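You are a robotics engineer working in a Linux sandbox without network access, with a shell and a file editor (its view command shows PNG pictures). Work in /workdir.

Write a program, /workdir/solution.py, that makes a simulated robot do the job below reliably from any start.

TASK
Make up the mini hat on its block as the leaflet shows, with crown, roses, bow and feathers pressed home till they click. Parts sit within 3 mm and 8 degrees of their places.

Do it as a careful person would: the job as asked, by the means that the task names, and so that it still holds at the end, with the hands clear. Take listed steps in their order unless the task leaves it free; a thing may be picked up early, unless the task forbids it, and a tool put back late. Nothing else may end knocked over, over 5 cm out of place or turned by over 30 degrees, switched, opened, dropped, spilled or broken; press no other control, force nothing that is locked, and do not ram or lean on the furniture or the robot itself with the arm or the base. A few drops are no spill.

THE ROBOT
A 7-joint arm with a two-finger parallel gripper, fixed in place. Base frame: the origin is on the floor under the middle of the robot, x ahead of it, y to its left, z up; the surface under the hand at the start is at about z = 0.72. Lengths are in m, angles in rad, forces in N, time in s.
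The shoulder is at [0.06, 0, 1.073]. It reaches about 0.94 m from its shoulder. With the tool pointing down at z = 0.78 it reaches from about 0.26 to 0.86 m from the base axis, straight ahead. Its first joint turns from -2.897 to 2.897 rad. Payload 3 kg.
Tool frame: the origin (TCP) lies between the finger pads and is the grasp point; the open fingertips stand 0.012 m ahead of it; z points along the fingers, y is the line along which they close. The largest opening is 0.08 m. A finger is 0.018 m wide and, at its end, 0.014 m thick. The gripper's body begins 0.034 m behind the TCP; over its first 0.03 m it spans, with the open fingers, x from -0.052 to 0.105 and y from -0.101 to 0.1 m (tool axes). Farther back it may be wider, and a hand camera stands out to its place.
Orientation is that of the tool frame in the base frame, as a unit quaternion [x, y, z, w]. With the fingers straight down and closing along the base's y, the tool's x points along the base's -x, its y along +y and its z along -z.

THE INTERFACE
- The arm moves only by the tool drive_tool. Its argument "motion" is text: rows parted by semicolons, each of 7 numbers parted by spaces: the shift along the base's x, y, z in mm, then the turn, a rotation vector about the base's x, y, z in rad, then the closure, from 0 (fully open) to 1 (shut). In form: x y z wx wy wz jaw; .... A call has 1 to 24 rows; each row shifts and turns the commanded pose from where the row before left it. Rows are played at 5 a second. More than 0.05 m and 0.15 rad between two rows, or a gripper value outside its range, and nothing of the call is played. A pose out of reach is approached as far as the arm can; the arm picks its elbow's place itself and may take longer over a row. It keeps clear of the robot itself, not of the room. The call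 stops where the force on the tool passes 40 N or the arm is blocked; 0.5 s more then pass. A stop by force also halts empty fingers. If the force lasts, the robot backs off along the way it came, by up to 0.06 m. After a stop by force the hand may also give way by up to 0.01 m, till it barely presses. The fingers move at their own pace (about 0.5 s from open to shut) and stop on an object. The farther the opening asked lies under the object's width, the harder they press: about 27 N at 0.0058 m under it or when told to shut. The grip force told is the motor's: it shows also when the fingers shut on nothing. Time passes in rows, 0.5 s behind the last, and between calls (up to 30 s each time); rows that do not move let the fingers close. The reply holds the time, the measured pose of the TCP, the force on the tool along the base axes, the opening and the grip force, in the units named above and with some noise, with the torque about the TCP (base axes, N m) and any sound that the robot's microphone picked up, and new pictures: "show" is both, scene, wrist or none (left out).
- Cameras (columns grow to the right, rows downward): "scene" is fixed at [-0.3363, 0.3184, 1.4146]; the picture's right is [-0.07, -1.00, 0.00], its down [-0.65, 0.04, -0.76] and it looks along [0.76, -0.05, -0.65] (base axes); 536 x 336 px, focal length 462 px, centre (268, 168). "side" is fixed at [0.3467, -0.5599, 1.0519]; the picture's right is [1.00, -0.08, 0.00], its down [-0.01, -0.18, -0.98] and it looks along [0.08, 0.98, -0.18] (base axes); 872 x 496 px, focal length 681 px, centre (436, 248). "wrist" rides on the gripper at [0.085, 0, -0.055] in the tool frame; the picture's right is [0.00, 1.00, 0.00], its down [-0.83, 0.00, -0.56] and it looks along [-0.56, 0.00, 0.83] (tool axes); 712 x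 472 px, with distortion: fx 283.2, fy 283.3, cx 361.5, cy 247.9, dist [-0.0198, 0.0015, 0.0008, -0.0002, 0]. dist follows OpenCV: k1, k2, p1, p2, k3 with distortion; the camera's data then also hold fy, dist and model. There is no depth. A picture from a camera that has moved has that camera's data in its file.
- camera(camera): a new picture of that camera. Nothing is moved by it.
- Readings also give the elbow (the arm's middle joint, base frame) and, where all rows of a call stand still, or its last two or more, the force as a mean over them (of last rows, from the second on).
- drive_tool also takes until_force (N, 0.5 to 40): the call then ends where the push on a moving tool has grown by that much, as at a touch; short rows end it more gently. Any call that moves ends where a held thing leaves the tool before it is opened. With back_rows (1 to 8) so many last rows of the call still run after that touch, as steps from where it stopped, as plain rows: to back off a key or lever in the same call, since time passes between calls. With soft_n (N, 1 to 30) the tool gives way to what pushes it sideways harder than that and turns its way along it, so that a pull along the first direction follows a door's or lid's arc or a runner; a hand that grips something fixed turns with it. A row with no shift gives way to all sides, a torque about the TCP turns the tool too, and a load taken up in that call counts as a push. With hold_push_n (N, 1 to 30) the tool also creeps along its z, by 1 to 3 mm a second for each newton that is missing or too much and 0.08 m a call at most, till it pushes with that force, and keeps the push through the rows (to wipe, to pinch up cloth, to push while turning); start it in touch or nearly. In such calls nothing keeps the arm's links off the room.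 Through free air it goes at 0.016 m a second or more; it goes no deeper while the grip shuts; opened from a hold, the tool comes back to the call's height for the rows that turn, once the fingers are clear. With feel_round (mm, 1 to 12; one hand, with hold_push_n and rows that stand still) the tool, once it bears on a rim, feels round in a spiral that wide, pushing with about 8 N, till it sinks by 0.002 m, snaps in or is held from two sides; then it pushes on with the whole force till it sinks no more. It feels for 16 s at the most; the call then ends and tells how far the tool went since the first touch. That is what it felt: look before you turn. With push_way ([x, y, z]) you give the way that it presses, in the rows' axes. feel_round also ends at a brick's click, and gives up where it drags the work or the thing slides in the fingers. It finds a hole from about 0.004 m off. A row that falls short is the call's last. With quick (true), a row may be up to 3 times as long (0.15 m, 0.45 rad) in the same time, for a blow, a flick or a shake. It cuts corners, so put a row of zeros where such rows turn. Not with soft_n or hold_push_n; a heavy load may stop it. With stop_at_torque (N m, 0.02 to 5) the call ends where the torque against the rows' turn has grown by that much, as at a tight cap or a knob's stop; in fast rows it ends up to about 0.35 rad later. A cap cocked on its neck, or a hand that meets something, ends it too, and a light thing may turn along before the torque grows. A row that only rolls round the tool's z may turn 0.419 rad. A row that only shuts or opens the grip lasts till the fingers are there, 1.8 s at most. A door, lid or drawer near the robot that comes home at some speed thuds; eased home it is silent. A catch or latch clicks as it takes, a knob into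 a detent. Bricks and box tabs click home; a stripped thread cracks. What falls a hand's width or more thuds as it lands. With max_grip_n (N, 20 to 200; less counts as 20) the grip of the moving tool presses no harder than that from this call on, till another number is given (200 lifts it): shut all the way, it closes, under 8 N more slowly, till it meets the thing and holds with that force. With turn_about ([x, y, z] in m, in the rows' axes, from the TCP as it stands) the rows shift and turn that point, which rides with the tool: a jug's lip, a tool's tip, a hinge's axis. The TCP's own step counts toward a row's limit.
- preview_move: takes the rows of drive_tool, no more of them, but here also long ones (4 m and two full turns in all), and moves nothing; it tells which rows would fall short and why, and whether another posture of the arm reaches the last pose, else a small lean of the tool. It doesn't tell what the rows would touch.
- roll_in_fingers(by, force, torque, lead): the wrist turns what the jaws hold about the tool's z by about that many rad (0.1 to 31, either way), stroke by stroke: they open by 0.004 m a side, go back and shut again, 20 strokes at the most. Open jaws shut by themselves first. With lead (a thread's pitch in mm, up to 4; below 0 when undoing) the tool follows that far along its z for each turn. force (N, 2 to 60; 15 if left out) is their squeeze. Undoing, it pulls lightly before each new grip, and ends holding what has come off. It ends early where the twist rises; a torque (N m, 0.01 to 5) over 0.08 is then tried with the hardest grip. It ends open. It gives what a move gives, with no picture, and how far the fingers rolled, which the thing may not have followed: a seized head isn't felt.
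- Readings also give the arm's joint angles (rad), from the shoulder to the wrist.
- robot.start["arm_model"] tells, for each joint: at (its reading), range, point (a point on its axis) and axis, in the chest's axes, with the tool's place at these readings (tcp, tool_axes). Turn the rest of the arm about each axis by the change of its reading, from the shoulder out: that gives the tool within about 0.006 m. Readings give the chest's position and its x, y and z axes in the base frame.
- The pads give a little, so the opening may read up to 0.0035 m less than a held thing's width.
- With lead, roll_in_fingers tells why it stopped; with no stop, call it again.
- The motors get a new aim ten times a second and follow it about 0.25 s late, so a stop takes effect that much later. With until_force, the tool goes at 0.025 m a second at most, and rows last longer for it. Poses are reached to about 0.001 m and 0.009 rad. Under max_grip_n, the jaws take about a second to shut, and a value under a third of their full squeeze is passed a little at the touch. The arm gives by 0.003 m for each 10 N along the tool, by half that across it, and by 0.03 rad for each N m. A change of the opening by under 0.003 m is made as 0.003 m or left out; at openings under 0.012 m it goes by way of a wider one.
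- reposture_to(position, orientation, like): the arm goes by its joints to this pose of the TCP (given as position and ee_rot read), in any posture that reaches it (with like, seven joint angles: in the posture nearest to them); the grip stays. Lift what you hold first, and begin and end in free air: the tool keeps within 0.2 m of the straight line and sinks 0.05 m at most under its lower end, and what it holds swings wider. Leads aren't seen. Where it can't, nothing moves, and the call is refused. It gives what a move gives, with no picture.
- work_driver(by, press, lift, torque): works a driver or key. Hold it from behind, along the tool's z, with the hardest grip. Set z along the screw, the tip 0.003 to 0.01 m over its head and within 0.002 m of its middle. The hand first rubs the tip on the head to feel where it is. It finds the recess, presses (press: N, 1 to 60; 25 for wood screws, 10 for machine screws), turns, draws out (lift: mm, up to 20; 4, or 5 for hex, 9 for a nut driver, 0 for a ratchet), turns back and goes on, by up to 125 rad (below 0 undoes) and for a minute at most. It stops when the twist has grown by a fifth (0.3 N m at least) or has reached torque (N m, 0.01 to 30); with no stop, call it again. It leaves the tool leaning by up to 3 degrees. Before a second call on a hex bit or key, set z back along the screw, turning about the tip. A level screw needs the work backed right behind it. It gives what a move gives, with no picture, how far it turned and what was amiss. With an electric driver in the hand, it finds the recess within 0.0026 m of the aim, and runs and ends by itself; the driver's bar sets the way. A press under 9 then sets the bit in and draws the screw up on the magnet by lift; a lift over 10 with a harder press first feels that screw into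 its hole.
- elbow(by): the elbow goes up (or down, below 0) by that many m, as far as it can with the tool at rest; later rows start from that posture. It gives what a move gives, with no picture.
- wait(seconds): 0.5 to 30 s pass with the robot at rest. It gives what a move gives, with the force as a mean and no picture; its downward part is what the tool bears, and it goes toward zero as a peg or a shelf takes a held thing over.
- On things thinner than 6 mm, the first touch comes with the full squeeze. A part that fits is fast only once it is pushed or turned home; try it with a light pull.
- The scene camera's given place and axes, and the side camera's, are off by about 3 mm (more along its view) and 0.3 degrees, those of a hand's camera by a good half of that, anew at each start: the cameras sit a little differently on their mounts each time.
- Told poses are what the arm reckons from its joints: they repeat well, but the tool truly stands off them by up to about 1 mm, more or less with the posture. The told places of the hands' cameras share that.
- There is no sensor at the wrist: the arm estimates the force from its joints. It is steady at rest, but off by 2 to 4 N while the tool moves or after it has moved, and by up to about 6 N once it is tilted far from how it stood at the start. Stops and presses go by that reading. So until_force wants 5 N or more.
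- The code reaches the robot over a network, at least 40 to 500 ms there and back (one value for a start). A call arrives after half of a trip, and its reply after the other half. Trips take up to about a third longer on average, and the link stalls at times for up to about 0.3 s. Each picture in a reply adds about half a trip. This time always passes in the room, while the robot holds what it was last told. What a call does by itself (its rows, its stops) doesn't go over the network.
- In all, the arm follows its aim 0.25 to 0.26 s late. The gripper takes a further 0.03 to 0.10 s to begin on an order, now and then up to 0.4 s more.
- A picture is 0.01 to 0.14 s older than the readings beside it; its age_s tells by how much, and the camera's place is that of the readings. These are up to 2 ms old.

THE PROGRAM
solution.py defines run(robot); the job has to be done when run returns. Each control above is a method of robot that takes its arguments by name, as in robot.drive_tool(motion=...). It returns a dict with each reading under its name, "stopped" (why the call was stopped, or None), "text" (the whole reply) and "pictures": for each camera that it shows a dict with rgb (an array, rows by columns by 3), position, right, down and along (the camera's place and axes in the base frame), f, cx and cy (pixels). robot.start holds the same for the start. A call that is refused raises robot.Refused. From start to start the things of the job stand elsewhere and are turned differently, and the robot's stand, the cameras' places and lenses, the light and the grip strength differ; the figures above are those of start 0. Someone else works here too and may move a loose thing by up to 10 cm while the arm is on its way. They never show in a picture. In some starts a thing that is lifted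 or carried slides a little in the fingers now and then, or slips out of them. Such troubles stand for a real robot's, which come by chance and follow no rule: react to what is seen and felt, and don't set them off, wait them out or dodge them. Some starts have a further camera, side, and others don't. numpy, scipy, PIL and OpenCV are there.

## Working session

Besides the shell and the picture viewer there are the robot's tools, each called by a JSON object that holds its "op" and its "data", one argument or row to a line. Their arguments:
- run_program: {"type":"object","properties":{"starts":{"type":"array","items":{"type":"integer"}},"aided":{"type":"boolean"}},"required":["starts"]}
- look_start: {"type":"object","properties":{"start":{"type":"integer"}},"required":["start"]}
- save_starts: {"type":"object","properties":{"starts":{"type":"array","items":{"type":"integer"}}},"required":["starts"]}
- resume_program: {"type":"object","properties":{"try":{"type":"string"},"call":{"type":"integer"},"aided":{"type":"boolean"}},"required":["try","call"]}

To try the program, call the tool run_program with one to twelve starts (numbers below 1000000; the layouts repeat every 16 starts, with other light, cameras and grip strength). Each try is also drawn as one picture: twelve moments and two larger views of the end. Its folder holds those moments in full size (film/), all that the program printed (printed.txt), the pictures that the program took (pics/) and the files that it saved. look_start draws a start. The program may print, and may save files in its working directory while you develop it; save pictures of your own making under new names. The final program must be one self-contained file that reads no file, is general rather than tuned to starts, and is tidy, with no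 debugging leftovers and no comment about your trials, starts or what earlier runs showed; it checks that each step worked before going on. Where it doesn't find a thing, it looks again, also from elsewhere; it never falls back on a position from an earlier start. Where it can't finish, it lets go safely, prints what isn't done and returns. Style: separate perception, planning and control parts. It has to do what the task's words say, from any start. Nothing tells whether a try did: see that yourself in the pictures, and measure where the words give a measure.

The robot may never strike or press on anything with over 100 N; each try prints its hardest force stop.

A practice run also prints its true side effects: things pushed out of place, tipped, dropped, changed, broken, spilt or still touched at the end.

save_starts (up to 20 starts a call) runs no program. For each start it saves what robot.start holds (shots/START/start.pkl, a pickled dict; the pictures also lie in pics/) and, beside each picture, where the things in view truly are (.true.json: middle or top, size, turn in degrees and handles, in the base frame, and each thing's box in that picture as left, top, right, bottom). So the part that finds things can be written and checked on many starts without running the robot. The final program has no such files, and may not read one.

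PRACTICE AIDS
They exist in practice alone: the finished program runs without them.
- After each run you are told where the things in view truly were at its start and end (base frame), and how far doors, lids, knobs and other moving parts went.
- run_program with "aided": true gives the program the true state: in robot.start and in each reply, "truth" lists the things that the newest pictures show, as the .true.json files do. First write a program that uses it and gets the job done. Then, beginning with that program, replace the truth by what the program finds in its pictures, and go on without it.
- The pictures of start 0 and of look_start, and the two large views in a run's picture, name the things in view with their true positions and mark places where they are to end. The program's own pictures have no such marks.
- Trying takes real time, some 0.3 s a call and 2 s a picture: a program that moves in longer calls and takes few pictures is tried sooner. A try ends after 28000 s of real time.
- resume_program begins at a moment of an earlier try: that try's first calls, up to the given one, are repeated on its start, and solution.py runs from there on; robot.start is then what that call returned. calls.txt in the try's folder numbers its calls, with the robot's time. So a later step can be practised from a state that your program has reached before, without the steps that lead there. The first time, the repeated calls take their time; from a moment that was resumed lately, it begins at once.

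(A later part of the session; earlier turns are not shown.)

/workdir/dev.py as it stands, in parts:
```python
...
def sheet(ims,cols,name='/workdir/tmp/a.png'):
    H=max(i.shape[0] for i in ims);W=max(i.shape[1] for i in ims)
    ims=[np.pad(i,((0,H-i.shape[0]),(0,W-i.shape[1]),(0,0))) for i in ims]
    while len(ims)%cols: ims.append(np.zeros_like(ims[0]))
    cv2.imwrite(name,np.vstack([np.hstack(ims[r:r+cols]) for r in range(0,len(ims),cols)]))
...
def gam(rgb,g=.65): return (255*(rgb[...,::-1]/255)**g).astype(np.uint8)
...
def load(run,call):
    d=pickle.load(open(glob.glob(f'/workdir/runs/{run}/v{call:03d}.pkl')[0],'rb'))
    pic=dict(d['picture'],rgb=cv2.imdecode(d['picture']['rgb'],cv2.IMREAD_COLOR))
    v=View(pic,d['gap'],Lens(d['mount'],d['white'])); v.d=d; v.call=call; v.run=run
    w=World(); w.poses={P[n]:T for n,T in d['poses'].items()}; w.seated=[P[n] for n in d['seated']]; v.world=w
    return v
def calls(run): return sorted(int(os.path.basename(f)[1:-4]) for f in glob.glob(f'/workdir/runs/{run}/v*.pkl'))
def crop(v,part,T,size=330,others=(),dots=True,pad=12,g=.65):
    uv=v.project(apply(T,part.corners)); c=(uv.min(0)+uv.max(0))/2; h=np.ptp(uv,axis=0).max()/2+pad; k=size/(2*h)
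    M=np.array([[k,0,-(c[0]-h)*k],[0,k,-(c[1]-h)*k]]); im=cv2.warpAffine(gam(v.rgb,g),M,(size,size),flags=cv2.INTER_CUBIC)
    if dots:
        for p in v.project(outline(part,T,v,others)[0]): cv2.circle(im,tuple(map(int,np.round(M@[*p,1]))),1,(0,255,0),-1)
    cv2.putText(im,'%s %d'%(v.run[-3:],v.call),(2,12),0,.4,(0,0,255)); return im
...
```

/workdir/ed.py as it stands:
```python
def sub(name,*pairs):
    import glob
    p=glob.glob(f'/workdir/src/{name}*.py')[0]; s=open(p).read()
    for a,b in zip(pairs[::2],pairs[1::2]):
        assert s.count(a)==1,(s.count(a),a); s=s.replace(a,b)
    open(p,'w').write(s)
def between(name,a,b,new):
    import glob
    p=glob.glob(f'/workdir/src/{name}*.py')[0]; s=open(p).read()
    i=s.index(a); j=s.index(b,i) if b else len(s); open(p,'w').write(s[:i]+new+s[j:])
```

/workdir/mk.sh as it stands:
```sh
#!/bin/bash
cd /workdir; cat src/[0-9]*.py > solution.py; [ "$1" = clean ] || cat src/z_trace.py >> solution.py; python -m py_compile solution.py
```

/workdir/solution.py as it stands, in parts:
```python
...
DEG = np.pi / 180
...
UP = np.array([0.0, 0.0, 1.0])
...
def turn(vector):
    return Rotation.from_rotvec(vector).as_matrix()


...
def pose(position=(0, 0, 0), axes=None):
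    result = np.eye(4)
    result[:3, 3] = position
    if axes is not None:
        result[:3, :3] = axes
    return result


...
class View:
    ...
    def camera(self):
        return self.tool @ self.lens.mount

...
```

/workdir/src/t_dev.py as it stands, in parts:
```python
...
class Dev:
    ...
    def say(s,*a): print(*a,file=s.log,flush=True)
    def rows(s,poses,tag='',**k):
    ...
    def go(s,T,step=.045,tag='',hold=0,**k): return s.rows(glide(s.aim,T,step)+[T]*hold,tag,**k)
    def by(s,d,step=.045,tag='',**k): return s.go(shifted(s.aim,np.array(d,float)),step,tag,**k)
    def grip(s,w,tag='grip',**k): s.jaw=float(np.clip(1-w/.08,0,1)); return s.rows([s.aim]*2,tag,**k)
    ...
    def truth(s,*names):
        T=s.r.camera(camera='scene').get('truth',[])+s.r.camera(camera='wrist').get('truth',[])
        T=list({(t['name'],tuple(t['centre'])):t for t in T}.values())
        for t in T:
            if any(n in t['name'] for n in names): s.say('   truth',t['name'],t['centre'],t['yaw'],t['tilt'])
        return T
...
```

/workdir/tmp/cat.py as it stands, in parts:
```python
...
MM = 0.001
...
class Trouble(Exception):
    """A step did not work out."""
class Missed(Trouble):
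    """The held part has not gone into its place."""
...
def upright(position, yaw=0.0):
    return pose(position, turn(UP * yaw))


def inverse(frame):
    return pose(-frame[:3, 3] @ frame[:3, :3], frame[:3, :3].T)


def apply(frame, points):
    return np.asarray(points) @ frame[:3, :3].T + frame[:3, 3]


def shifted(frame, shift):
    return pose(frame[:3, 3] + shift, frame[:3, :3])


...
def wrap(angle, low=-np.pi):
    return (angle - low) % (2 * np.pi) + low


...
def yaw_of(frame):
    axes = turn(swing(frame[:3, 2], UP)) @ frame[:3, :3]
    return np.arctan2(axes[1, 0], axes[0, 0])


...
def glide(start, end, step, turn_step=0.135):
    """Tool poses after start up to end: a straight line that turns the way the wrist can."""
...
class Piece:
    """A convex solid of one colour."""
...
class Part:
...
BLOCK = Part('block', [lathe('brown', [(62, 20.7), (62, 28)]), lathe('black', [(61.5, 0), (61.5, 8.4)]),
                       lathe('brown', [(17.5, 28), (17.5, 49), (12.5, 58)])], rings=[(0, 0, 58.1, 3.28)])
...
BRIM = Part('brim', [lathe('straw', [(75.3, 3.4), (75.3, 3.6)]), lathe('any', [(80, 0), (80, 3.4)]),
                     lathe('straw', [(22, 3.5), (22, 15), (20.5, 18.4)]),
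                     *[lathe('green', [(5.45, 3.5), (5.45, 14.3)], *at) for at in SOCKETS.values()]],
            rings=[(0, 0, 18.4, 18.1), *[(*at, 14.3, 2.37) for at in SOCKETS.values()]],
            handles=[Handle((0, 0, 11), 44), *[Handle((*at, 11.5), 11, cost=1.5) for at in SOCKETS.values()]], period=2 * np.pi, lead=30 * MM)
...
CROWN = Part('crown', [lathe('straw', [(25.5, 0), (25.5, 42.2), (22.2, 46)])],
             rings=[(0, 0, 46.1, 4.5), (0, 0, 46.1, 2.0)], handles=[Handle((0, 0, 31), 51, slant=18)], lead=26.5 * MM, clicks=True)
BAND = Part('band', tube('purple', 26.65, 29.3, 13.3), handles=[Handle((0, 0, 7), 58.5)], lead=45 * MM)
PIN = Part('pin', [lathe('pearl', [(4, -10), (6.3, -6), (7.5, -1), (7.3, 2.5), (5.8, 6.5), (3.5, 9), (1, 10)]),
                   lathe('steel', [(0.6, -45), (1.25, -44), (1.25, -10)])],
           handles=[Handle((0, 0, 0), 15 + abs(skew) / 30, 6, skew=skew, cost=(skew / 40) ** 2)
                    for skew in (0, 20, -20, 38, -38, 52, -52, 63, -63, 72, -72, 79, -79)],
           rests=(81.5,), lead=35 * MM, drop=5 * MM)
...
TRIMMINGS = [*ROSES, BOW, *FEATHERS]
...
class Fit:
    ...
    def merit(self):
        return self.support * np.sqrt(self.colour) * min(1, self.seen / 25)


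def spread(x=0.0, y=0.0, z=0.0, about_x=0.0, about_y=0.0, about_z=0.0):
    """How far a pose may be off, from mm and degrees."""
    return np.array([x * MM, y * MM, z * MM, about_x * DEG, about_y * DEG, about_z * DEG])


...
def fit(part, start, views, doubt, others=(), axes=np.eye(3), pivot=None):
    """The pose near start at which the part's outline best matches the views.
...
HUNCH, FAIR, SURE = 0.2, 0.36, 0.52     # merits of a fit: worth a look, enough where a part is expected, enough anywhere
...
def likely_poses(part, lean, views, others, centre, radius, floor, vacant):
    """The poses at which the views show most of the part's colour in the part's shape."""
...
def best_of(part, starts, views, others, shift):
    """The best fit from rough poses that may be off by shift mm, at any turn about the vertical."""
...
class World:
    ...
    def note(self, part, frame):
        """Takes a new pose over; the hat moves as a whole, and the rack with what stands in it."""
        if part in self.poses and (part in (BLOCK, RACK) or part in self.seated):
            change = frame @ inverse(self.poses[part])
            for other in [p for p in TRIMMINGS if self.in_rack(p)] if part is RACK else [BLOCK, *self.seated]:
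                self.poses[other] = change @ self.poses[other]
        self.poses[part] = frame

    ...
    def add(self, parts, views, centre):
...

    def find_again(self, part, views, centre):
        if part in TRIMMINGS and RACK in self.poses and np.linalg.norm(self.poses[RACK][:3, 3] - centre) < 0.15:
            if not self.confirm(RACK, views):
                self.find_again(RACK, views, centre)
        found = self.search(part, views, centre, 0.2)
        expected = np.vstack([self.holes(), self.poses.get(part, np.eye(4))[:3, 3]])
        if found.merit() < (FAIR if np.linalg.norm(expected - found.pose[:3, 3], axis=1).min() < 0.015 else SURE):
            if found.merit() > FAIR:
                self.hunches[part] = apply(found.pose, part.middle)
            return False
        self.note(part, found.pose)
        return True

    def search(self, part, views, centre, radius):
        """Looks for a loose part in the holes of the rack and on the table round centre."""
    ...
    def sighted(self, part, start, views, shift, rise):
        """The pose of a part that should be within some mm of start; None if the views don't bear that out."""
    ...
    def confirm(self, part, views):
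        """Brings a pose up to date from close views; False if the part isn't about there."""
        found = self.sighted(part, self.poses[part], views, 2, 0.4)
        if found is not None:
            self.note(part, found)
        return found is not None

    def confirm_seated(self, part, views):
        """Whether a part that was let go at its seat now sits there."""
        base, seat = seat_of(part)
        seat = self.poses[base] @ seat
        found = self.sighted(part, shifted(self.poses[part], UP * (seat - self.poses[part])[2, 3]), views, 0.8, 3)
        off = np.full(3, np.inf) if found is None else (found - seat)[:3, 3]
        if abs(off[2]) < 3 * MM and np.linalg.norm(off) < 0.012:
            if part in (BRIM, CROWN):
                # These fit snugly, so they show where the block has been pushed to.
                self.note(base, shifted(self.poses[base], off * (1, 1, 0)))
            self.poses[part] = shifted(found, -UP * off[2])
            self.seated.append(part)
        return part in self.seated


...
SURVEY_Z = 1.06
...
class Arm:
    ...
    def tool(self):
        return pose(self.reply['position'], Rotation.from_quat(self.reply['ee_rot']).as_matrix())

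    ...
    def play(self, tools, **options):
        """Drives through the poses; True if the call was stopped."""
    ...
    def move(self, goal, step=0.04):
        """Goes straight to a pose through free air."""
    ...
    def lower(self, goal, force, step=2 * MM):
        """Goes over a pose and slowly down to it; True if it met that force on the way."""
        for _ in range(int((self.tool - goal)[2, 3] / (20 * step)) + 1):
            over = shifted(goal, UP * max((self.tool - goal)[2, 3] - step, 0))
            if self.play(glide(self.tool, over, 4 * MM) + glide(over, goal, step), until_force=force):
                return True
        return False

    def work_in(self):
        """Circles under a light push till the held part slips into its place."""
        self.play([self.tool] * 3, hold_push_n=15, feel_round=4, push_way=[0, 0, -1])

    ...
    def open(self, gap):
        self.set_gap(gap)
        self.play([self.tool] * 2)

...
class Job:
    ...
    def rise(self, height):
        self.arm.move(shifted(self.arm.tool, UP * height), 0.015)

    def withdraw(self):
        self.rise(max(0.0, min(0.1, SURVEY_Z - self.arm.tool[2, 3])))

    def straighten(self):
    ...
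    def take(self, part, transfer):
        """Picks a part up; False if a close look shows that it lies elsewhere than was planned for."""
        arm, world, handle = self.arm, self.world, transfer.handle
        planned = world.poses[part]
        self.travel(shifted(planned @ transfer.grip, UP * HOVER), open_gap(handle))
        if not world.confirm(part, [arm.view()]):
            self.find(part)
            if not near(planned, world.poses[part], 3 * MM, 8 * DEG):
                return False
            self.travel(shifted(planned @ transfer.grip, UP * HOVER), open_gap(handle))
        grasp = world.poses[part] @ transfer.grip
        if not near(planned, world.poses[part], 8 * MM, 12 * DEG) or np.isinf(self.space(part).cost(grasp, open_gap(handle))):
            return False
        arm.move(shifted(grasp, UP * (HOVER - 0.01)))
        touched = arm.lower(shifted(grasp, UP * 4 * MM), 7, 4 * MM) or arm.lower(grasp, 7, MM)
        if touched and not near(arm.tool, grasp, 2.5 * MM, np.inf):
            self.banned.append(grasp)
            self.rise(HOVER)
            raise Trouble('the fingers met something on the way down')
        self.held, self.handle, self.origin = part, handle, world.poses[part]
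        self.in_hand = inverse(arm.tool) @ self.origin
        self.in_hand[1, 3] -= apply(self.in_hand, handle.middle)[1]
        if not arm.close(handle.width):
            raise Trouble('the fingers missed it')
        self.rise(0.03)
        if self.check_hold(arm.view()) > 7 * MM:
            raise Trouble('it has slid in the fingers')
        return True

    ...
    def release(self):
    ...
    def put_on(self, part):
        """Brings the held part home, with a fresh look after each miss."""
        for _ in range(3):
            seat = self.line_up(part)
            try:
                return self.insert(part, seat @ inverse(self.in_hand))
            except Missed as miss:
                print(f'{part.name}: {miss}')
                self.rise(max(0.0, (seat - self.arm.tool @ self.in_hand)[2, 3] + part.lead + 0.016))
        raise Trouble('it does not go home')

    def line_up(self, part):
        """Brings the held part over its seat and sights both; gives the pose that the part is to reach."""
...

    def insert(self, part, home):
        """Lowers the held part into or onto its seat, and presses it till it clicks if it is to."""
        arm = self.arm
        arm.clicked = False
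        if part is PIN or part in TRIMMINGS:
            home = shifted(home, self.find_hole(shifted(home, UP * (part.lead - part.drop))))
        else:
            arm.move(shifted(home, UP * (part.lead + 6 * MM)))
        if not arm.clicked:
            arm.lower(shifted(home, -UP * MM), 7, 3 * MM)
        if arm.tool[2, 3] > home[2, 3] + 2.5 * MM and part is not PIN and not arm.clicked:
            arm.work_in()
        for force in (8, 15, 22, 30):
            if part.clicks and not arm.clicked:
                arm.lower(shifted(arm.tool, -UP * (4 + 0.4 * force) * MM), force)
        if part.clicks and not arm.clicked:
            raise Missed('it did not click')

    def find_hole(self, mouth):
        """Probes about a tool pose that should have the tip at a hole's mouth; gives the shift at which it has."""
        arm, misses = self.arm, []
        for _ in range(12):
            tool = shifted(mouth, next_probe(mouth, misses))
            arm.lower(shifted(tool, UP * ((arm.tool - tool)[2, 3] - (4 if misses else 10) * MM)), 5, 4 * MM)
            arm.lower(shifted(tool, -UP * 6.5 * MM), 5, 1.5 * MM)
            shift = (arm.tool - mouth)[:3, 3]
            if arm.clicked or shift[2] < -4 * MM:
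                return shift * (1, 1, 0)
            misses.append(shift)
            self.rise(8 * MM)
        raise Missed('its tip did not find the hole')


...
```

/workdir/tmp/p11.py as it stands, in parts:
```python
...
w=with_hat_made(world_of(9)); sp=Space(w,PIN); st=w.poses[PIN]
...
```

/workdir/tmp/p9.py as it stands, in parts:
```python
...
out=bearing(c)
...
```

```bash
cd /workdir && for r in 033_start43 033_start47 035_start48 035_start60; do grep -B1 -A0 hold_push runs/$r/log.txt | sed "s/{'hold_push_n.*-1\]}//; s/'stops so far[^}]*//; s/  */ /g" | cut -c1-210; done; grep -c "" /dev/null; for r in runs/03[35]*; do awk '/> insert (band|brim|crown)/{p=$3; n=0} /until_force.: 7/&&p{printf "%s:%s%s ", p, $5, ($0~/ UF/?"*":""); p=""} END{print ""}' $r/log.txt; done
```

```text
 #123 216s [432.8 327.9 807.9 y45 l1] F [0.1, 1.2, 1.5] g56.6 q0.40 {'until_force': 7} UF 
 #124 237s [429.2 327.0 766.3 y44 l1] F [4.6, 13.7, 7.2] g56.6 q0.31 {'the tool went since the first touch': [-0.0031, -0.0003, 0.0]}
 #122 212s [390.7 350.4 809.0 y45 l0] F [1.4, -0.9, -0.6] g57.0 q0.17 {'until_force': 7} UF 
 #123 232s [390.6 348.0 767.1 y41 l0] F [-10.1, 2.7, 7.3] g57.0 q0.12 {'the tool went since the first touch': [-0.0004, -0.0026, -0.0004]}
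 #102 154s [375.9 215.9 794.6 y-0 l19] F [0.9, 0.7, 0.7] g49.9 q0.02 {'until_force': 7} UF 
 #103 156s [374.5 214.8 783.4 y-0 l18] F [0.4, 1.7, 1.6] g49.9 q0.03 STOP stopped in row 3: it sank and bears again, or is held from two sides; the commanded pose is now the measured one {'the tool went since t
 #138 218s [449.1 415.4 788.7 y17 l13] F [1.3, -0.6, 1.1] g8.9 q0.23 {'until_force': 7} UF 
 #139 221s [449.3 414.5 767.0 y18 l13] F [-2.0, -1.8, 0.8] g8.9 q0.20 STOP stopped in row 3: it sank and bears again, or is held from two sides; the commanded pose is now the measured one {'the tool went since 
--
 #158 250s [468.4 466.6 792.9 y1 l17] F [-0.2, 1.0, 0.1] g49.7 q0.15 {'until_force': 7} UF 
 #159 252s [468.2 465.8 781.9 y1 l18] F [-0.2, 1.0, -0.7] g49.7 q0.15 STOP stopped in row 3: it sank and bears again, or is held from two sides; the commanded pose is now the measured one {'the tool went since 
--
 #178 277s [467.1 466.3 807.7 y-44 l0] F [-1.3, 1.5, 0.1] g56.6 q0.03 {'until_force': 7} UF 
 #179 297s [464.7 463.3 766.0 y-46 l1] F [-2.3, 3.1, 5.7] g56.6 q0.01 {'the tool went since the first touch': [-0.0026, -0.0031, -0.0001]}
0
brim:767.1 crown:784.8* band:767.0 
brim:767.2* crown:784.6* band:767.0* 
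brim:771.4* crown:782.8* band:766.9* 
brim:766.2 crown:784.3* band:807.9* 
brim:765.9 crown:806.1* band:766.9 
brim:767.4 crown:784.1* band:809.0* 
brim:767.1* crown:794.6* band:766.5* 
brim:766.8* crown:784.4* band:766.5 
brim:766.6* crown:783.8* band:808.8* 
brim:767.2 crown:785.4* band:767.1 
brim:788.7* crown:792.9* band:807.7* 
brim:766.5* crown:785.8* band:766.0 
```

```bash
cd /workdir && cat > tmp/mv.py <<'E'
import glob,pickle,sys,os,numpy as np
for run in sum((sorted(glob.glob(f'runs/{p}*')) for p in sys.argv[1:]),[]):
    last={}; heldsince=set(); out=[]
    for f in sorted(glob.glob(run+'/v*.pkl')):
        d=pickle.load(open(f,'rb')); 
        for t in d.get('truth') or []:
            n=t['name']
            if any(k in n for k in ('rose','feather','bow','balloon')): continue
            c=np.array(t['centre']); key={'straw hat brim':'brim','straw hat crown':'crown','hat band':'band','pearl hatpin':'pin'}.get(n,n)
            if key==d['held']: last.pop(key,None); heldsince.add(key); continue
            if key in last and np.linalg.norm(c-last[key][0])>.007 and key not in heldsince: out.append('%s %dmm #%d-%d seated%d'%(key,np.linalg.norm(c-last[key][0])*1000,last[key][1],d['call'],len(d['seated'])))
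            heldsince.discard(key); last[key]=(c,d['call'])
    if out: print(run[5:],out[:4])
E
python tmp/mv.py 020 021 024 026 033 035
```

```text
020_start6 ['brass pole 60mm #19-19 seated0', 'brass pole 60mm #19-22 seated0', 'brass pole 60mm #22-22 seated0', 'brass pole 60mm #22-25 seated0']
021_start0 ['brass pole 119mm #22-25 seated0', 'brass pole 60mm #25-98 seated2']
021_start1 ['brass pole 59mm #19-19 seated0', 'brass pole 59mm #19-22 seated0', 'brass pole 59mm #22-22 seated0', 'brass pole 59mm #22-25 seated0']
021_start2 ['brass pole 60mm #25-25 seated0', 'brass pole 60mm #25-258 seated8', 'brass pole 60mm #297-297 seated8', 'brass pole 60mm #297-334 seated8']
021_start3 ['brass pole 60mm #22-25 seated0']
024_start11 ['brass pole 60mm #4-4 seated0', 'brass pole 60mm #4-7 seated0', 'brass pole 60mm #7-7 seated0', 'brass pole 60mm #7-10 seated0']
024_start13 ['brass pole 59mm #4-4 seated0', 'brass pole 59mm #4-7 seated0', 'brass pole 59mm #7-7 seated0', 'brass pole 59mm #7-10 seated0']
024_start14 ['brass pole 60mm #4-4 seated0', 'brass pole 60mm #4-7 seated0', 'brass pole 60mm #7-7 seated0', 'brass pole 60mm #7-39 seated0']
024_start15 ['brass pole 59mm #24-24 seated0', 'brass pole 59mm #24-29 seated0', 'brass pole 59mm #29-29 seated0', 'brim 51mm #98-103 seated1']
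024_start2 ['brass pole 60mm #29-29 seated0']
024_start4 ['brass pole 60mm #7-7 seated0', 'brass pole 60mm #7-10 seated0', 'brass pole 60mm #10-10 seated0', 'brass pole 60mm #10-42 seated0']
024_start5 ['brass pole 120mm #24-29 seated0', 'brim 82mm #64-71 seated0', 'brass pole 120mm #29-81 seated0', 'brass pole 60mm #81-81 seated0']
024_start7 ['brass pole 60mm #18-18 seated0', 'brass pole 60mm #18-23 seated0', 'brass pole 60mm #23-23 seated0', 'brass pole 60mm #23-26 seated0']
024_start8 ['brass pole 59mm #18-18 seated0', 'brass pole 59mm #18-21 seated0', 'brass pole 59mm #21-21 seated0', 'brass pole 59mm #21-26 seated0']
024_start9 ['brass pole 60mm #6-6 seated0', 'brass pole 60mm #6-15 seated0', 'brass pole 60mm #96-96 seated0', 'brass pole 60mm #96-105 seated0']
026_start18 ['brass pole 60mm #7-7 seated0', 'brass pole 60mm #7-39 seated0', 'brass pole 60mm #42-42 seated0', 'brass pole 60mm #42-47 seated0']
026_start20 ['brass pole 60mm #7-7 seated0', 'brass pole 60mm #7-10 seated0', 'brass pole 60mm #10-10 seated0', 'brass pole 60mm #10-42 seated0']
026_start23 ['brass pole 60mm #18-18 seated0', 'brass pole 60mm #18-23 seated0', 'brass pole 60mm #23-23 seated0', 'brass pole 60mm #23-26 seated0']
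026_start24 ['brass pole 59mm #6-6 seated0', 'brass pole 59mm #6-9 seated0', 'brass pole 59mm #9-9 seated0', 'brass pole 59mm #9-12 seated0']
026_start26 ['brass pole 60mm #29-29 seated0', 'brass pole 60mm #29-32 seated0', 'brass pole 60mm #32-32 seated0', 'hat block 7mm #77-85 seated0']
026_start29 ['brass pole 59mm #4-4 seated0', 'brass pole 59mm #4-7 seated0', 'brass pole 59mm #7-7 seated0', 'brass pole 59mm #7-10 seated0']
033_start36 ['brass pole 60mm #7-7 seated0', 'brass pole 60mm #7-39 seated0', 'brass pole 60mm #42-42 seated0', 'brass pole 60mm #42-47 seated0']
033_start37 ['brass pole 60mm #7-7 seated0', 'brass pole 60mm #7-16 seated0', 'brass pole 60mm #16-47 seated0', 'brass pole 60mm #52-52 seated0']
033_start43 ['brass pole 60mm #4-4 seated0', 'brass pole 60mm #4-7 seated0', 'brass pole 60mm #7-7 seated0', 'brass pole 60mm #7-44 seated0']
033_start46 ['brass pole 60mm #19-19 seated0', 'brass pole 60mm #19-24 seated0', 'brass pole 60mm #24-24 seated0', 'brass pole 60mm #24-27 seated0']
033_start47 ['brass pole 59mm #24-24 seated0', 'brass pole 59mm #24-29 seated0', 'brass pole 179mm #29-110 seated2']
035_start48 ['brass pole 59mm #24-27 seated0', 'brass pole 119mm #27-74 seated0', 'brass pole 180mm #74-111 seated2']
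035_start55 ['brass pole 60mm #22-22 seated0', 'brass pole 60mm #22-27 seated0', 'brass pole 60mm #27-27 seated0', 'brass pole 120mm #27-133 seated2']
035_start57 ['brass pole 60mm #26-26 seated0', 'brass pole 60mm #26-29 seated0', 'brass pole 60mm #29-29 seated0', 'brass pole 60mm #29-32 seated0']
035_start60 ['trimmings block 20mm #211-217 seated4', 'trimmings block 26mm #217-221 seated4']
035_start61 ['brass pole 59mm #24-24 seated0', 'brass pole 59mm #24-27 seated0', 'brass pole 179mm #27-110 seated2']
```

```bash
cd /workdir && sed -i "s/('rose','feather','bow','balloon')/('rose','feather','bow','balloon','pole')/" tmp/mv.py && python tmp/mv.py 020 021 024 026 033 035; awk '/#20[7-9] |#21[0-9] |#22[01] /' runs/035_start60/log.txt | cut -c1-110;  awk '/#6[4-9] |#7[01] /' runs/024_start5/log.txt | cut -c1-110
```

```text
020_start6 ['brim 91mm #58-62 seated0']
024_start11 ['brim 79mm #69-73 seated0']
024_start14 ['brim 68mm #61-67 seated0']
024_start15 ['brim 51mm #98-103 seated1', 'brim 128mm #106-110 seated1', 'crown 128mm #106-110 seated1', 'brim 78mm #110-113 seated1']
024_start5 ['brim 82mm #64-71 seated0', 'band 229mm #98-1003 seated9', 'pin 149mm #98-1003 seated9', 'crown 157mm #98-1003 seated9']
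024_start7 ['pin 30mm #329-338 seated9', 'brim 29mm #360-367 seated9', 'band 29mm #360-367 seated9', 'crown 34mm #360-367 seated9']
026_start20 ['brim 52mm #97-105 seated1', 'brim 127mm #105-109 seated1', 'crown 128mm #105-109 seated1', 'brim 82mm #109-112 seated1']
026_start23 ['brim 81mm #84-89 seated0', 'hat block 9mm #114-121 seated0', 'hat block 8mm #149-156 seated0', 'hat block 9mm #184-190 seated1']
026_start26 ['hat block 7mm #77-85 seated0']
035_start60 ['trimmings block 20mm #211-217 seated4', 'trimmings block 26mm #217-221 seated4']
   #208 342s [459.3 251.1 928.2 y-43 l0] F [0.6, 1.8, -1.7] g41.3 q-0.20    
   #209 342s [462.2 243.5 928.2 y-49 l0] F [0.0, 2.1, -2.3] g41.3 q-0.20    
   #210 344s [461.5 243.0 831.2 y-49 l0] F [0.6, 1.1, -0.3] g41.3 q-0.25    
   #211 345s [461.3 243.0 831.5 y-49 l0] F [0.7, 1.1, -0.4] g41.3 q-0.25  {'show': 'wrist'}  
   #212 346s [461.7 243.1 821.6 y-49 l1] F [1.1, 1.4, -1.6] g41.3 q-0.23    
   #213 349s [461.2 244.1 784.9 y-49 l0] F [1.5, -1.0, 0.0] g41.3 q-0.19  {'until_force': 7}  
   #214 350s [460.9 244.0 780.9 y-49 l0] F [0.9, 0.3, -0.4] g41.3 q-0.18  {'until_force': 7}  
   #215 351s [460.9 244.1 781.0 y-49 l0] F [0.9, 0.5, -0.3] g26.2 q-0.18    
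   #216 352s [461.0 243.5 810.4 y-49 l0] F [-0.6, 3.1, -7.2] g26.2 q-0.22    
   #217 353s [461.2 243.6 810.5 y-49 l0] F [-0.9, 3.5, -7.1] g26.2 q-0.22  {'show': 'wrist'}  
   #218 354s [460.9 243.0 830.6 y-49 l0] F [-0.3, 1.9, -7.3] g26.2 q-0.24    
   #219 358s [449.2 414.9 830.3 y47 l0] F [0.9, -0.7, -0.9] g26.2 q0.15    
   #220 359s [449.2 414.6 804.1 y48 l1] F [-0.8, 1.9, -1.0] g26.2 q0.14    
   #221 360s [449.0 414.4 804.1 y48 l0] F [-0.8, 1.9, -1.3] g26.2 q0.14  {'show': 'wrist'}  
   #64 88s [414.6 549.0 932.3 y180 l0] F [0.1, -0.6, -0.9] g80.1 q0.62  {'show': 'wrist'}  
   #65 91s [414.7 548.9 1031.8 y180 l0] F [0.5, 0.5, -1.9] g80.1 q0.68    
   #66 93s [414.7 549.1 1031.8 y179 l0] F [0.0, 0.2, -1.1] g80.1 q0.27 reposture_to   
   #67 94s [414.8 548.8 1031.8 y179 l0] F [0.1, -0.2, -0.8] g80.1 q0.07 reposture_to   
   #69 98s [-31.5 416.6 1031.5 y96 l0] F [-0.1, -0.2, 0.0] g58.1 q0.47    
   #70 102s [-31.7 417.0 789.0 y97 l1] F [0.4, 0.4, -1.0] g58.1 q0.35    
   #71 103s [-31.6 416.9 789.1 y97 l1] F [0.7, 0.5, -0.8] g58.1 q0.35  {'show': 'wrist'}  
```

```bash
cd /workdir && cat > tmp/lf.py <<'E'
import re,glob,sys,numpy as np
R=[]
for f in sum((sorted(glob.glob(f'runs/{p}*/log.txt')) for p in sys.argv[1:]),[]):
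    L=open(f).read().split('\n')
    for i,l in enumerate(L):
        if l.startswith('  held') and any(x.startswith('> take') for x in L[max(0,i-16):i]) and not any(x.startswith('> line_up') for x in L[i-6:i]):
            F=[np.array(eval(re.search(r'F (\[.*?\])',x)[1])) for x in L[i-4:i] if ' F [' in x]
            if len(F)==4: R.append((f[5:-8],l.split()[1],F))
d=np.array([r[2][3][2]-r[2][1][2] for r in R]); a=np.array([r[2][3][2] for r in R]); lat=np.array([np.linalg.norm((r[2][1]-r[2][0])[:2]) for r in R])
print(len(R),'dFz pct',np.percentile(d,[0,1,5,50,95,100]).round(1),'abs',np.percentile(a,[0,1,5,50,95,100]).round(1),'lat',np.percentile(lat,[50,90,99,100]).round(1))
for i in np.argsort(d)[:6]: print(R[i][0],R[i][1],*R[i][2])
E
python tmp/lf.py 024 026 033 035; python - <<'E'
from dev import *
ims=[gam(load('035_start60',c).rgb)[:400,100:620] for c in (211,217)]
sheet(ims,2)
E
```

```text
260 dFz pct [-6.8 -4.4 -3.2 -1.2  1.   2.5] abs [-7.1 -3.4 -2.4 -0.5  1.8  4.1] lat [0.3 1.1 2.2 2.5]
035_start60 pink [ 0.9  0.3 -0.4] [ 0.9  0.5 -0.3] [-0.6  3.1 -7.2] [-0.9  3.5 -7.1]
024_start10 crown [0.9 1.3 4.5] [0.8 1.  4.1] [-0.3 -1.1 -0.7] [-0.4 -1.2 -0.6]
024_start9 crown [ 0.2 -0.4  2.6] [ 0.4 -0.5  2.7] [ 0.1 -0.9 -2.3] [ 0.1 -0.8 -1.7]
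024_start10 red [0.1 0.4 3. ] [-0.4  0.3  2.5] [ 0.4 -0.4 -2.2] [ 0.5 -0.4 -1.9]
035_start60 left [0.6 0.2 0.6] [0.6 0.2 0.8] [-0.1  0.7 -3.8] [ 0.   0.8 -3.5]
033_start42 pink [-0.8  0.6  2. ] [-1.1  1.3  3. ] [-2.1 -0.2 -1. ] [-2.1 -0.1 -1. ]
```

View /workdir/tmp/a.png

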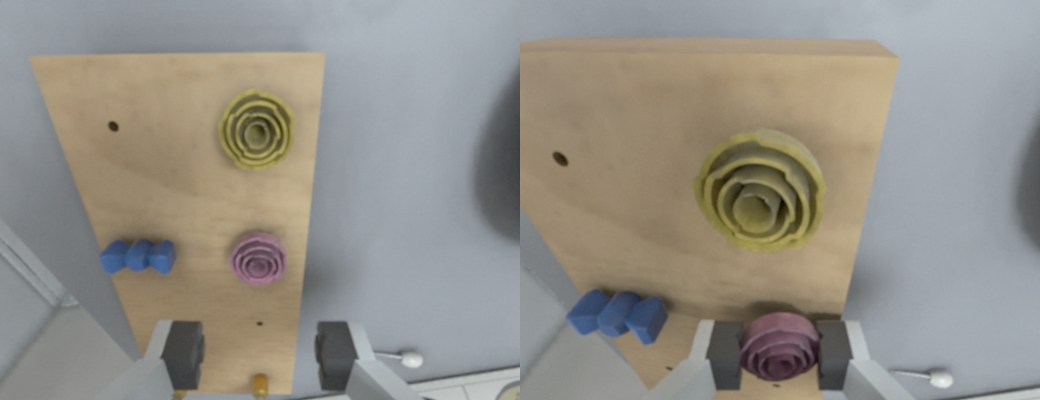

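```bash
cd /workdir && cat > src/t_jam.py <<'E'
def run(robot):
    d=Dev(robot); g=d.tool
    for k in range(3):
        d.by([0,0,.012],step=.002,until_force=5,tag='lift'); d.truth('trimmings')
        d.rows([d.aim]*2,'still')
        d.go(g,step=.004,tag='back'); d.grip(.033); d.truth('trimmings'); d.grip(0,'close')
E
cat src/[0-5]*.py src/t_dev.py src/t_jam.py > solution.py
```

```text
(no output)
```

{"op": "resume_program", "data": {
  "try": "035_start60",
  "call": 215,
  "aided": true
}}

```text
start 60: the program ran to its end; ended at 369 s after 27 calls; force stops 0; side effects: ht rose pink is still touched; picture: runs/037_start60/film.png
truly, at the start (base frame, m): hat block middle [0.468, 0.465, 0.749], turned -92.0 degrees; straw hat brim middle [0.556, 0.719, 0.729], turned -7.0 degrees; hat band middle [0.635, 0.473, 0.726], turned -19.0 degrees; pearl hatpin middle [0.64, 0.316, 0.725], turned 160.0 degrees; straw hat crown middle [0.375, 0.61, 0.743], turned 63.0 degrees; hat feather middle [0.573, 0.2, 0.799], turned -108.0 degrees; hat rose middle [0.385, 0.204, 0.769], turned -108.0 degrees; hat rose middle [0.461, 0.243, 0.769], turned -108.0 degrees; hat rose middle [0.403, 0.262, 0.769], turned -108.0 degrees; hat bow middle [0.442, 0.186, 0.768], turned -108.0 degrees; hat feather middle [0.555, 0.143, 0.799], turned -108.0 degrees
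truly, at the end (base frame, m): hat block middle [0.467, 0.463, 0.749], turned -92.0 degrees; straw hat brim middle [0.466, 0.463, 0.757], turned 4.0 degrees; hat band middle [0.465, 0.463, 0.759], turned -32.0 degrees; pearl hatpin middle [0.64, 0.316, 0.725], turned 160.0 degrees; straw hat crown middle [0.466, 0.463, 0.775], turned -51.0 degrees; hat feather middle [0.572, 0.199, 0.799], turned -107.0 degrees; hat rose middle [0.417, 0.446, 0.767], turned 4.0 degrees; hat rose middle [0.46, 0.244, 0.77], turned -106.0 degrees; hat rose middle [0.402, 0.261, 0.769], turned -107.0 degrees; hat bow middle [0.442, 0.185, 0.768], turned -107.0 degrees; hat feather middle [0.554, 0.143, 0.799], turned -107.0 degrees; trimmings block middle [0.479, 0.205, 0.742], turned -107.0 degrees; mini hat leaflet middle [0.793, 0.377, 0.853], turned -92.0 degrees
```

```bash
cd /workdir && ./mk.sh; sed 's/ q \[[^]]*\]//' runs/037*/log.txt | cut -c1-170
```

```text
lift t 352.5 p [0.461, 0.2439, 0.7826] F [0.2, 0.6, 0.7] T [0.06, 0.06, -0.06] gap 0.0262 35.5 stopped in row 3: UF 
   truth trimmings block [0.479, 0.205, 0.742] -107.0 0
still t 353.9 p [0.461, 0.2439, 0.7822] F [1.0, 1.0, 0.4] T [0.07, 0.06, -0.06] gap 0.0262 35.2  
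back t 354.7 p [0.461, 0.2438, 0.7815] F [0.4, 0.4, 2.7] T [0.05, 0.06, -0.08] gap 0.0262 34.4  
grip t 355.9 p [0.461, 0.2438, 0.7794] F [2.2, 1.5, 0.0] T [-0.15, 0.12, 0.01] gap 0.0331 0.2  
   truth trimmings block [0.479, 0.205, 0.742] -107.0 0
close t 357.4 p [0.4611, 0.244, 0.7795] F [2.4, 2.1, 0.5] T [-0.06, 0.15, 0.02] gap 0.0262 34.6  
lift t 358.7 p [0.4609, 0.2436, 0.7798] F [0.8, 1.8, -0.2] T [-0.14, -0.04, -0.04] gap 0.0262 34.6 stopped in row 3: UF 
   truth trimmings block [0.479, 0.204, 0.742] -107.0 0
still t 360.0 p [0.4613, 0.2438, 0.78] F [0.4, 0.9, -0.2] T [-0.08, -0.1, -0.06] gap 0.0262 34.7  
back t 360.8 p [0.4614, 0.2442, 0.7803] F [0.2, -0.5, -2.2] T [-0.14, -0.07, -0.01] gap 0.0262 35.4  
grip t 361.8 p [0.4617, 0.2446, 0.7812] F [0.0, 0.9, -1.0] T [-0.05, -0.04, -0.04] gap 0.0331 0.0  
   truth trimmings block [0.48, 0.205, 0.742] -107.0 0
close t 363.3 p [0.4616, 0.2444, 0.7812] F [-0.4, 0.3, -0.8] T [-0.06, -0.06, -0.06] gap 0.0262 34.8  
lift t 364.5 p [0.4611, 0.2442, 0.7813] F [-1.0, 0.6, -0.5] T [-0.16, -0.19, 0.0] gap 0.0262 34.3 stopped in row 3: UF 
   truth trimmings block [0.479, 0.205, 0.742] -107.0 0
still t 365.8 p [0.4612, 0.2442, 0.7814] F [-0.3, 1.2, -0.4] T [-0.16, -0.18, 0.01] gap 0.0262 35.1  
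back t 366.6 p [0.4612, 0.2442, 0.7815] F [-0.3, 1.2, -0.3] T [-0.14, -0.19, 0.01] gap 0.0262 35.5  
grip t 367.9 p [0.4612, 0.2441, 0.7815] F [-0.2, 1.5, -0.7] T [-0.18, -0.19, 0.0] gap 0.0331 0.0  
   truth trimmings block [0.479, 0.205, 0.742] -107.0 0
close t 369.4 p [0.4612, 0.2443, 0.7815] F [-0.2, 1.5, -0.5] T [-0.06, -0.2, 0.0] gap 0.0264 34.8  
```

```bash
cd /workdir && cat > src/t_jam.py <<'E'
def run(robot):
    d=Dev(robot); g=d.tool
    def tr():
        T=robot.camera(camera='wrist')['truth']
        d.say('    ',[(t['name'][:8],t['centre'],t['yaw'],t['tilt']) for t in T if 'trimm' in t['name'] or 'rose' in t['name'] and abs(t['centre'][0]-.46)<.01])
    tr(); d.grip(.036); tr(); d.grip(0,'close'); tr()
    d.by([0,0,.012],step=.002,until_force=5,tag='lift'); tr()
    T=d.tool; y=0
    for k,a in enumerate((8,-8,8,-8,0)):
        d.rows([pose(T[:3,3]+UP*(k+.5)*.002,turn(UP*(a+y)/2*DEG)@T[:3,:3]),pose(T[:3,3]+UP*(k+1)*.002,turn(UP*a*DEG)@T[:3,:3])],'twist'); y=a; tr()
E
cat src/[0-5]*.py src/t_dev.py src/t_jam.py > solution.py
```

```text
(no output)
```

{"op": "resume_program", "data": {
  "try": "035_start60",
  "call": 215,
  "aided": true
}}

```text
start 60: the program ran to its end; ended at 362 s after 17 calls; force stops 0; side effects: ht rose pink is still touched; picture: runs/038_start60/film.png
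truly, at the start (base frame, m): hat block middle [0.468, 0.465, 0.749], turned -92.0 degrees; straw hat brim middle [0.556, 0.719, 0.729], turned -7.0 degrees; hat band middle [0.635, 0.473, 0.726], turned -19.0 degrees; pearl hatpin middle [0.64, 0.316, 0.725], turned 160.0 degrees; straw hat crown middle [0.375, 0.61, 0.743], turned 63.0 degrees; hat feather middle [0.573, 0.2, 0.799], turned -108.0 degrees; hat rose middle [0.385, 0.204, 0.769], turned -108.0 degrees; hat rose middle [0.461, 0.243, 0.769], turned -108.0 degrees; hat rose middle [0.403, 0.262, 0.769], turned -108.0 degrees; hat bow middle [0.442, 0.186, 0.768], turned -108.0 degrees; hat feather middle [0.555, 0.143, 0.799], turned -108.0 degrees
truly, at the end (base frame, m): hat block middle [0.467, 0.463, 0.749], turned -92.0 degrees; straw hat brim middle [0.466, 0.463, 0.757], turned 4.0 degrees; hat band middle [0.465, 0.463, 0.759], turned -32.0 degrees; pearl hatpin middle [0.64, 0.316, 0.725], turned 160.0 degrees; straw hat crown middle [0.466, 0.463, 0.775], turned -51.0 degrees; hat feather middle [0.573, 0.2, 0.799], turned -108.0 degrees; hat rose middle [0.417, 0.446, 0.767], turned 4.0 degrees; hat rose middle [0.461, 0.243, 0.791], turned -108.0 degrees; hat rose middle [0.403, 0.262, 0.769], turned -108.0 degrees; hat bow middle [0.442, 0.187, 0.768], turned -108.0 degrees; hat feather middle [0.554, 0.143, 0.799], turned -108.0 degrees; trimmings block middle [0.48, 0.206, 0.742], turned -108.0 degrees; mini hat leaflet middle [0.793, 0.377, 0.853], turned -92.0 degrees
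```

```bash
cd /workdir && ./mk.sh; sed 's/ q \[[^]]*\]//' runs/038*/log.txt | cut -c1-170
```

```text
     [('hat rose', [0.46, 0.244, 0.77], -107.0, 6), ('trimming', [0.48, 0.205, 0.742], -107.0, 0)]
grip t 352.6 p [0.4612, 0.2442, 0.78] F [1.2, 0.4, -0.5] T [0.1, -0.04, -0.02] gap 0.0362 0.1  
     [('hat rose', [0.46, 0.243, 0.769], -107.0, 0), ('trimming', [0.48, 0.205, 0.742], -107.0, 0)]
close t 354.0 p [0.4612, 0.2438, 0.7804] F [1.5, 0.9, -0.1] T [0.01, 0.03, -0.11] gap 0.0259 34.1  
     [('hat rose', [0.46, 0.244, 0.769], -108.0, 1), ('trimming', [0.48, 0.206, 0.742], -108.0, 0)]
lift t 356.2 p [0.4612, 0.2437, 0.7928] F [0.2, 1.9, -1.9] T [-0.16, -0.13, -0.13] gap 0.0259 34.3  
     [('hat rose', [0.461, 0.244, 0.781], -108.0, 1), ('trimming', [0.48, 0.206, 0.742], -108.0, 0)]
twist t 357.3 p [0.4608, 0.2429, 0.7945] F [0.3, 2.2, -2.0] T [-0.08, 0.0, 0.0] gap 0.0259 35.0  
     [('hat rose', [0.46, 0.243, 0.783], -100.0, 1), ('trimming', [0.48, 0.206, 0.742], -108.0, 0)]
twist t 358.5 p [0.4609, 0.2428, 0.7965] F [-0.7, 1.3, -2.2] T [-0.1, -0.19, -0.14] gap 0.0259 34.9  
     [('hat rose', [0.46, 0.243, 0.785], -115.0, 1), ('trimming', [0.48, 0.206, 0.742], -108.0, 0)]
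twist t 359.7 p [0.4611, 0.243, 0.7987] F [0.1, 0.4, -2.4] T [-0.06, -0.21, -0.1] gap 0.0259 34.9  
     [('hat rose', [0.46, 0.243, 0.787], -100.0, 1), ('trimming', [0.48, 0.206, 0.742], -108.0, 0)]
twist t 360.8 p [0.4609, 0.2431, 0.7998] F [0.5, 2.6, -3.1] T [-0.31, -0.21, -0.02] gap 0.0259 35.0  
     [('hat rose', [0.46, 0.243, 0.788], -116.0, 1), ('trimming', [0.48, 0.206, 0.742], -108.0, 0)]
twist t 362.0 p [0.4619, 0.2429, 0.8024] F [-0.4, 2.1, -2.5] T [-0.04, -0.09, -0.17] gap 0.0259 35.5  
     [('hat rose', [0.461, 0.243, 0.791], -108.0, 1), ('trimming', [0.48, 0.206, 0.742], -108.0, 0)]
```

```bash
cd /workdir && python - <<'E'
from ed import *
sub('40','''        found = self.sighted(part, self.poses[part], views, 2, 0.4)
''','''        # In the shallow view onto the seated crown, an error of height would pass for a large one of place.
        found = self.sighted(part, self.poses[part], views, 2, 1.5 if part is CROWN and part in self.seated else 0.4)
''','''            if part in (BRIM, CROWN):
                # These fit snugly, so they show where the block has been pushed to.
                self.note(base, shifted(self.poses[base], off * (1, 1, 0)))
            self.poses[part] = shifted(found, -UP * off[2])
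''','''            # The large parts show where the block has been pushed to.
            pushed = off * (1, 1, 0) * (part in (BRIM, CROWN, BAND))
            self.note(base, shifted(self.poses[base], pushed))
            self.poses[part] = shifted(found, pushed - off)
''','''    def find_again(self, part, views, centre):
''','''    def find_hat(self, views, centre):
        """Looks for the brim on its block, with all that sits on it."""
        back = inverse(self.poses[BRIM])
        hat = Part('hat', [Piece(piece.colour, apply(back @ self.poses[part], piece.corners) / MM)
                           for part in self.seated for piece in part.pieces], BRIM.rings, period=2 * np.pi)
        others = [(part, frame) for part, frame in self.others(BLOCK) if part not in self.seated]
        starts = likely_poses(hat, 0, views, others, centre, 0.2, self.poses[BRIM][2, 3], lambda point: True)
        found = best_of(hat, starts, views, others, 10)
        if found.merit() > FAIR:
            self.note(BRIM, found.pose)
        return found.merit() > FAIR

    def find_again(self, part, views, centre):
        if self.seated and part in (BLOCK, *self.seated):
            return self.find_hat(views, centre)
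''')
sub('60','''    def work_in(self):''','''    def draw_up(self, height):
        """Goes slowly up; False if that takes force."""
        return not self.play(glide(self.tool, shifted(self.tool, UP * height), 2 * MM), until_force=5)

    def work_in(self):''')
sub('70','''        self.rise(max(0.0, min(0.1, SURVEY_Z - self.arm.tool[2, 3])))
''','''        """Goes up clear of things, as far as the arm can."""
        with suppress(Trouble):
            self.rise(np.clip(SURVEY_Z - self.arm.tool[2, 3], 0, 0.1))
''','''        self.rise(0.03)
        if self.check_hold''','''        if part in TRIMMINGS and not arm.draw_up(0.01):
            self.banned.append(grasp)
            self.release()
            raise Trouble('its stem is jammed')
        arm.move(shifted(grasp, UP * 0.03), 0.015)
        if self.check_hold''','''        for _ in range(3):
            seat = self.line_up(part)''','''        for _ in range(1 if part is PIN else 3):    # a pin that has missed may have turned in the fingers
            seat = self.line_up(part)''')
between('70','    def insert(','    def find_hole(','''    def insert(self, part, home):
        """Lowers the held part into or onto its seat, and presses it till it clicks if it is to."""
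        def short_by(height):
            return not arm.clicked and arm.tool[2, 3] > home[2, 3] + height

        arm = self.arm
        arm.clicked = False
        if part is PIN or part in TRIMMINGS:
            home = shifted(home, self.find_hole(shifted(home, UP * (part.lead - part.drop))))
        else:
            arm.move(shifted(home, UP * (part.lead + 6 * MM)))
        for force in (7,) if part is PIN else (7, 9, 12):
            if short_by(0 if force == 7 else 2.5 * MM):
                arm.lower(shifted(home, -UP * MM), force, 3 * MM)
        if short_by(2.5 * MM) and part is not PIN:
            arm.work_in()
        for force in (8, 15, 22, 30):
            if part.clicks and not arm.clicked:
                arm.lower(shifted(arm.tool, -UP * (4 + 0.4 * force) * MM), force)
        if part.clicks and not arm.clicked:
            raise Missed('it did not click')
        if short_by(part.lead / 2):
            raise Missed('it sticks half way')

''')
E
cat > tmp/fh.py <<'E'
import sys; sys.path.insert(0,'/workdir')
from dev import *
# hat search from views in which the hat is seen, with the believed hat displaced
for run in sys.argv[1:]:
    cs=calls(run); done=set()
    for i,c in enumerate(cs):
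        v=load(run,c); n=len(v.world.seated)
        if n in (1,2,3,6,9) and n not in done and v.d['held'] is None and np.linalg.norm((v.tool-v.world.poses[BRIM])[:2,3])<.12:
            done.add(n); w=v.world; T=w.poses[BRIM].copy()
            w.note(BRIM,upright(T[:3,3]+(.06,-.05,0),yaw_of(T)+.7)); t=time.time()
            ok=w.find_hat([v],w.poses[BRIM][:3,3]); print(run,c,n,ok,((w.poses[BRIM]-T)[:3,3]*1000).round(1),'%.0f'%(wrap(yaw_of(w.poses[BRIM])-yaw_of(T))/DEG),'%.1fs'%(time.time()-t))
E
python tmp/fh.py 035_start50 035_start55 033_start37
```

```text
035_start50 104 1 True [ 0.5 -0.4 -0. ] -0 1.7s
035_start50 123 2 True [-0.8 -0.6  0. ] 0 3.4s
035_start50 144 3 True [-0.3 -0.2  0. ] -0 7.3s
035_start50 216 6 True [ 0.6  0.5 -0. ] -0 7.7s
035_start50 321 9 False [ 60. -50.   0.] 40 9.4s
035_start55 126 1 True [-0.2  0.2 -0. ] 50 1.9s
035_start55 171 2 True [-1.2 -5.4  0. ] 3 2.2s
035_start55 197 3 True [ 0.1 -0.  -0. ] 100 5.2s
035_start55 281 6 False [ 60. -50.   0.] 40 6.4s
035_start55 364 9 True [ 0.6  0.2 -0. ] 0 4.6s
033_start37 140 1 True [-0.1 -0.2  0. ] 0 1.8s
033_start37 159 2 True [ 0.6 -0.1  0. ] 0 2.8s
033_start37 180 3 True [-0.2 -0.6  0. ] 0 3.3s
033_start37 245 6 True [-0.6 -1.5  0. ] 0 4.6s
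033_start37 310 9 True [-0.8 -0.6 -0. ] 0 12.5s
```

```bash
cd /workdir && cat > tmp/fh2.py <<'E'
import sys; sys.path.insert(0,'/workdir')
from dev import *
ims=[]
for run,c in (('035_start55',126),('035_start55',197),('035_start55',281),('035_start50',104)):
    v=load(run,c); w=v.world; T=w.poses[BRIM]; back=inverse(T)
    hat = Part('hat', [Piece(piece.colour, apply(back @ w.poses[part], piece.corners) / MM) for part in w.seated for piece in part.pieces], BRIM.rings, period=2 * np.pi)
    print(run,c,[p.name for p in w.seated],*['%d:%.2f(s%.2f c%.2f n%d)'%(a,f.merit(),f.support,f.colour,f.seen) for a in (0,50,-50,100,-100) for f in [fit(hat,T@upright((0,0,0),a*DEG),[v],spread(1.5,1.5,about_z=3),pivot=hat.pieces[0].middle)]])
    ims.append(crop(v,hat,T,400))
sheet(ims,4)
E
python tmp/fh2.py
```

```text
035_start55 126 ['brim'] 0:0.34(s0.43 c0.62 n484) 50:0.34(s0.44 c0.61 n488) -50:0.31(s0.41 c0.59 n475) 100:0.31(s0.41 c0.58 n476) -100:0.27(s0.36 c0.57 n455)
035_start55 197 ['brim', 'crown', 'band'] 0:0.32(s0.46 c0.49 n384) 50:0.33(s0.46 c0.52 n329) -50:0.31(s0.45 c0.46 n404) 100:0.40(s0.50 c0.66 n305) -100:0.31(s0.46 c0.47 n413)
035_start55 281 ['brim', 'crown', 'band', 'red rose', 'pink rose', 'yellow rose'] 0:0.33(s0.43 c0.59 n569) 50:0.20(s0.34 c0.33 n524) -50:0.10(s0.27 c0.14 n572) 100:0.13(s0.31 c0.18 n455) -100:0.14(s0.35 c0.16 n572)
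035_start50 104 ['brim'] 0:0.35(s0.45 c0.59 n460) 50:0.31(s0.42 c0.52 n473) -50:0.29(s0.40 c0.51 n452) 100:0.30(s0.42 c0.52 n488) -100:0.24(s0.35 c0.45 n463)
```

View /workdir/tmp/a.png

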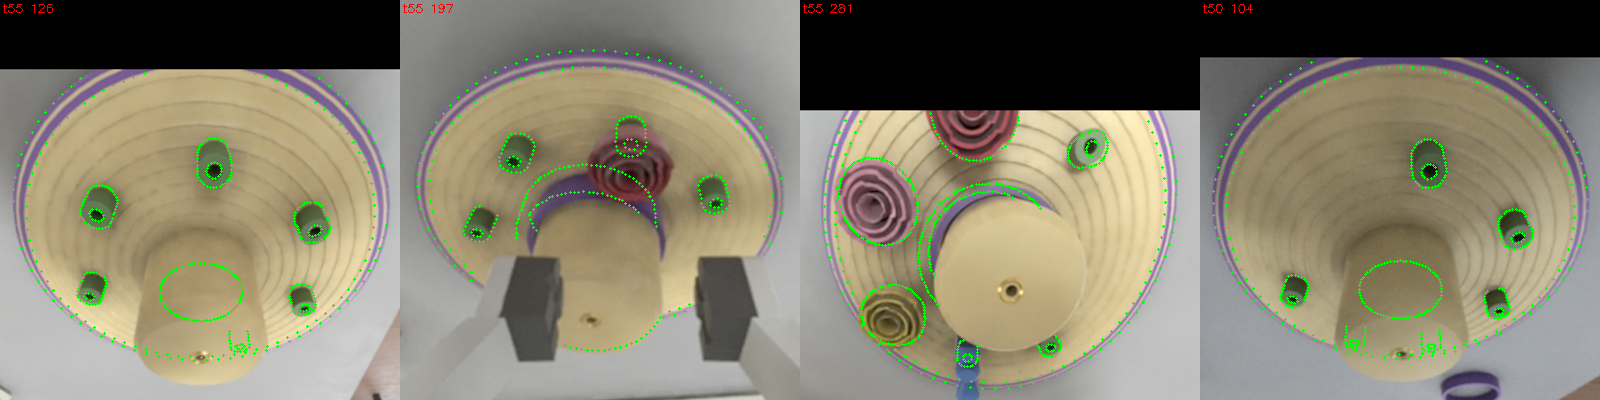

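```bash
cd /workdir && ./mk.sh
```

```text
(no output)
```

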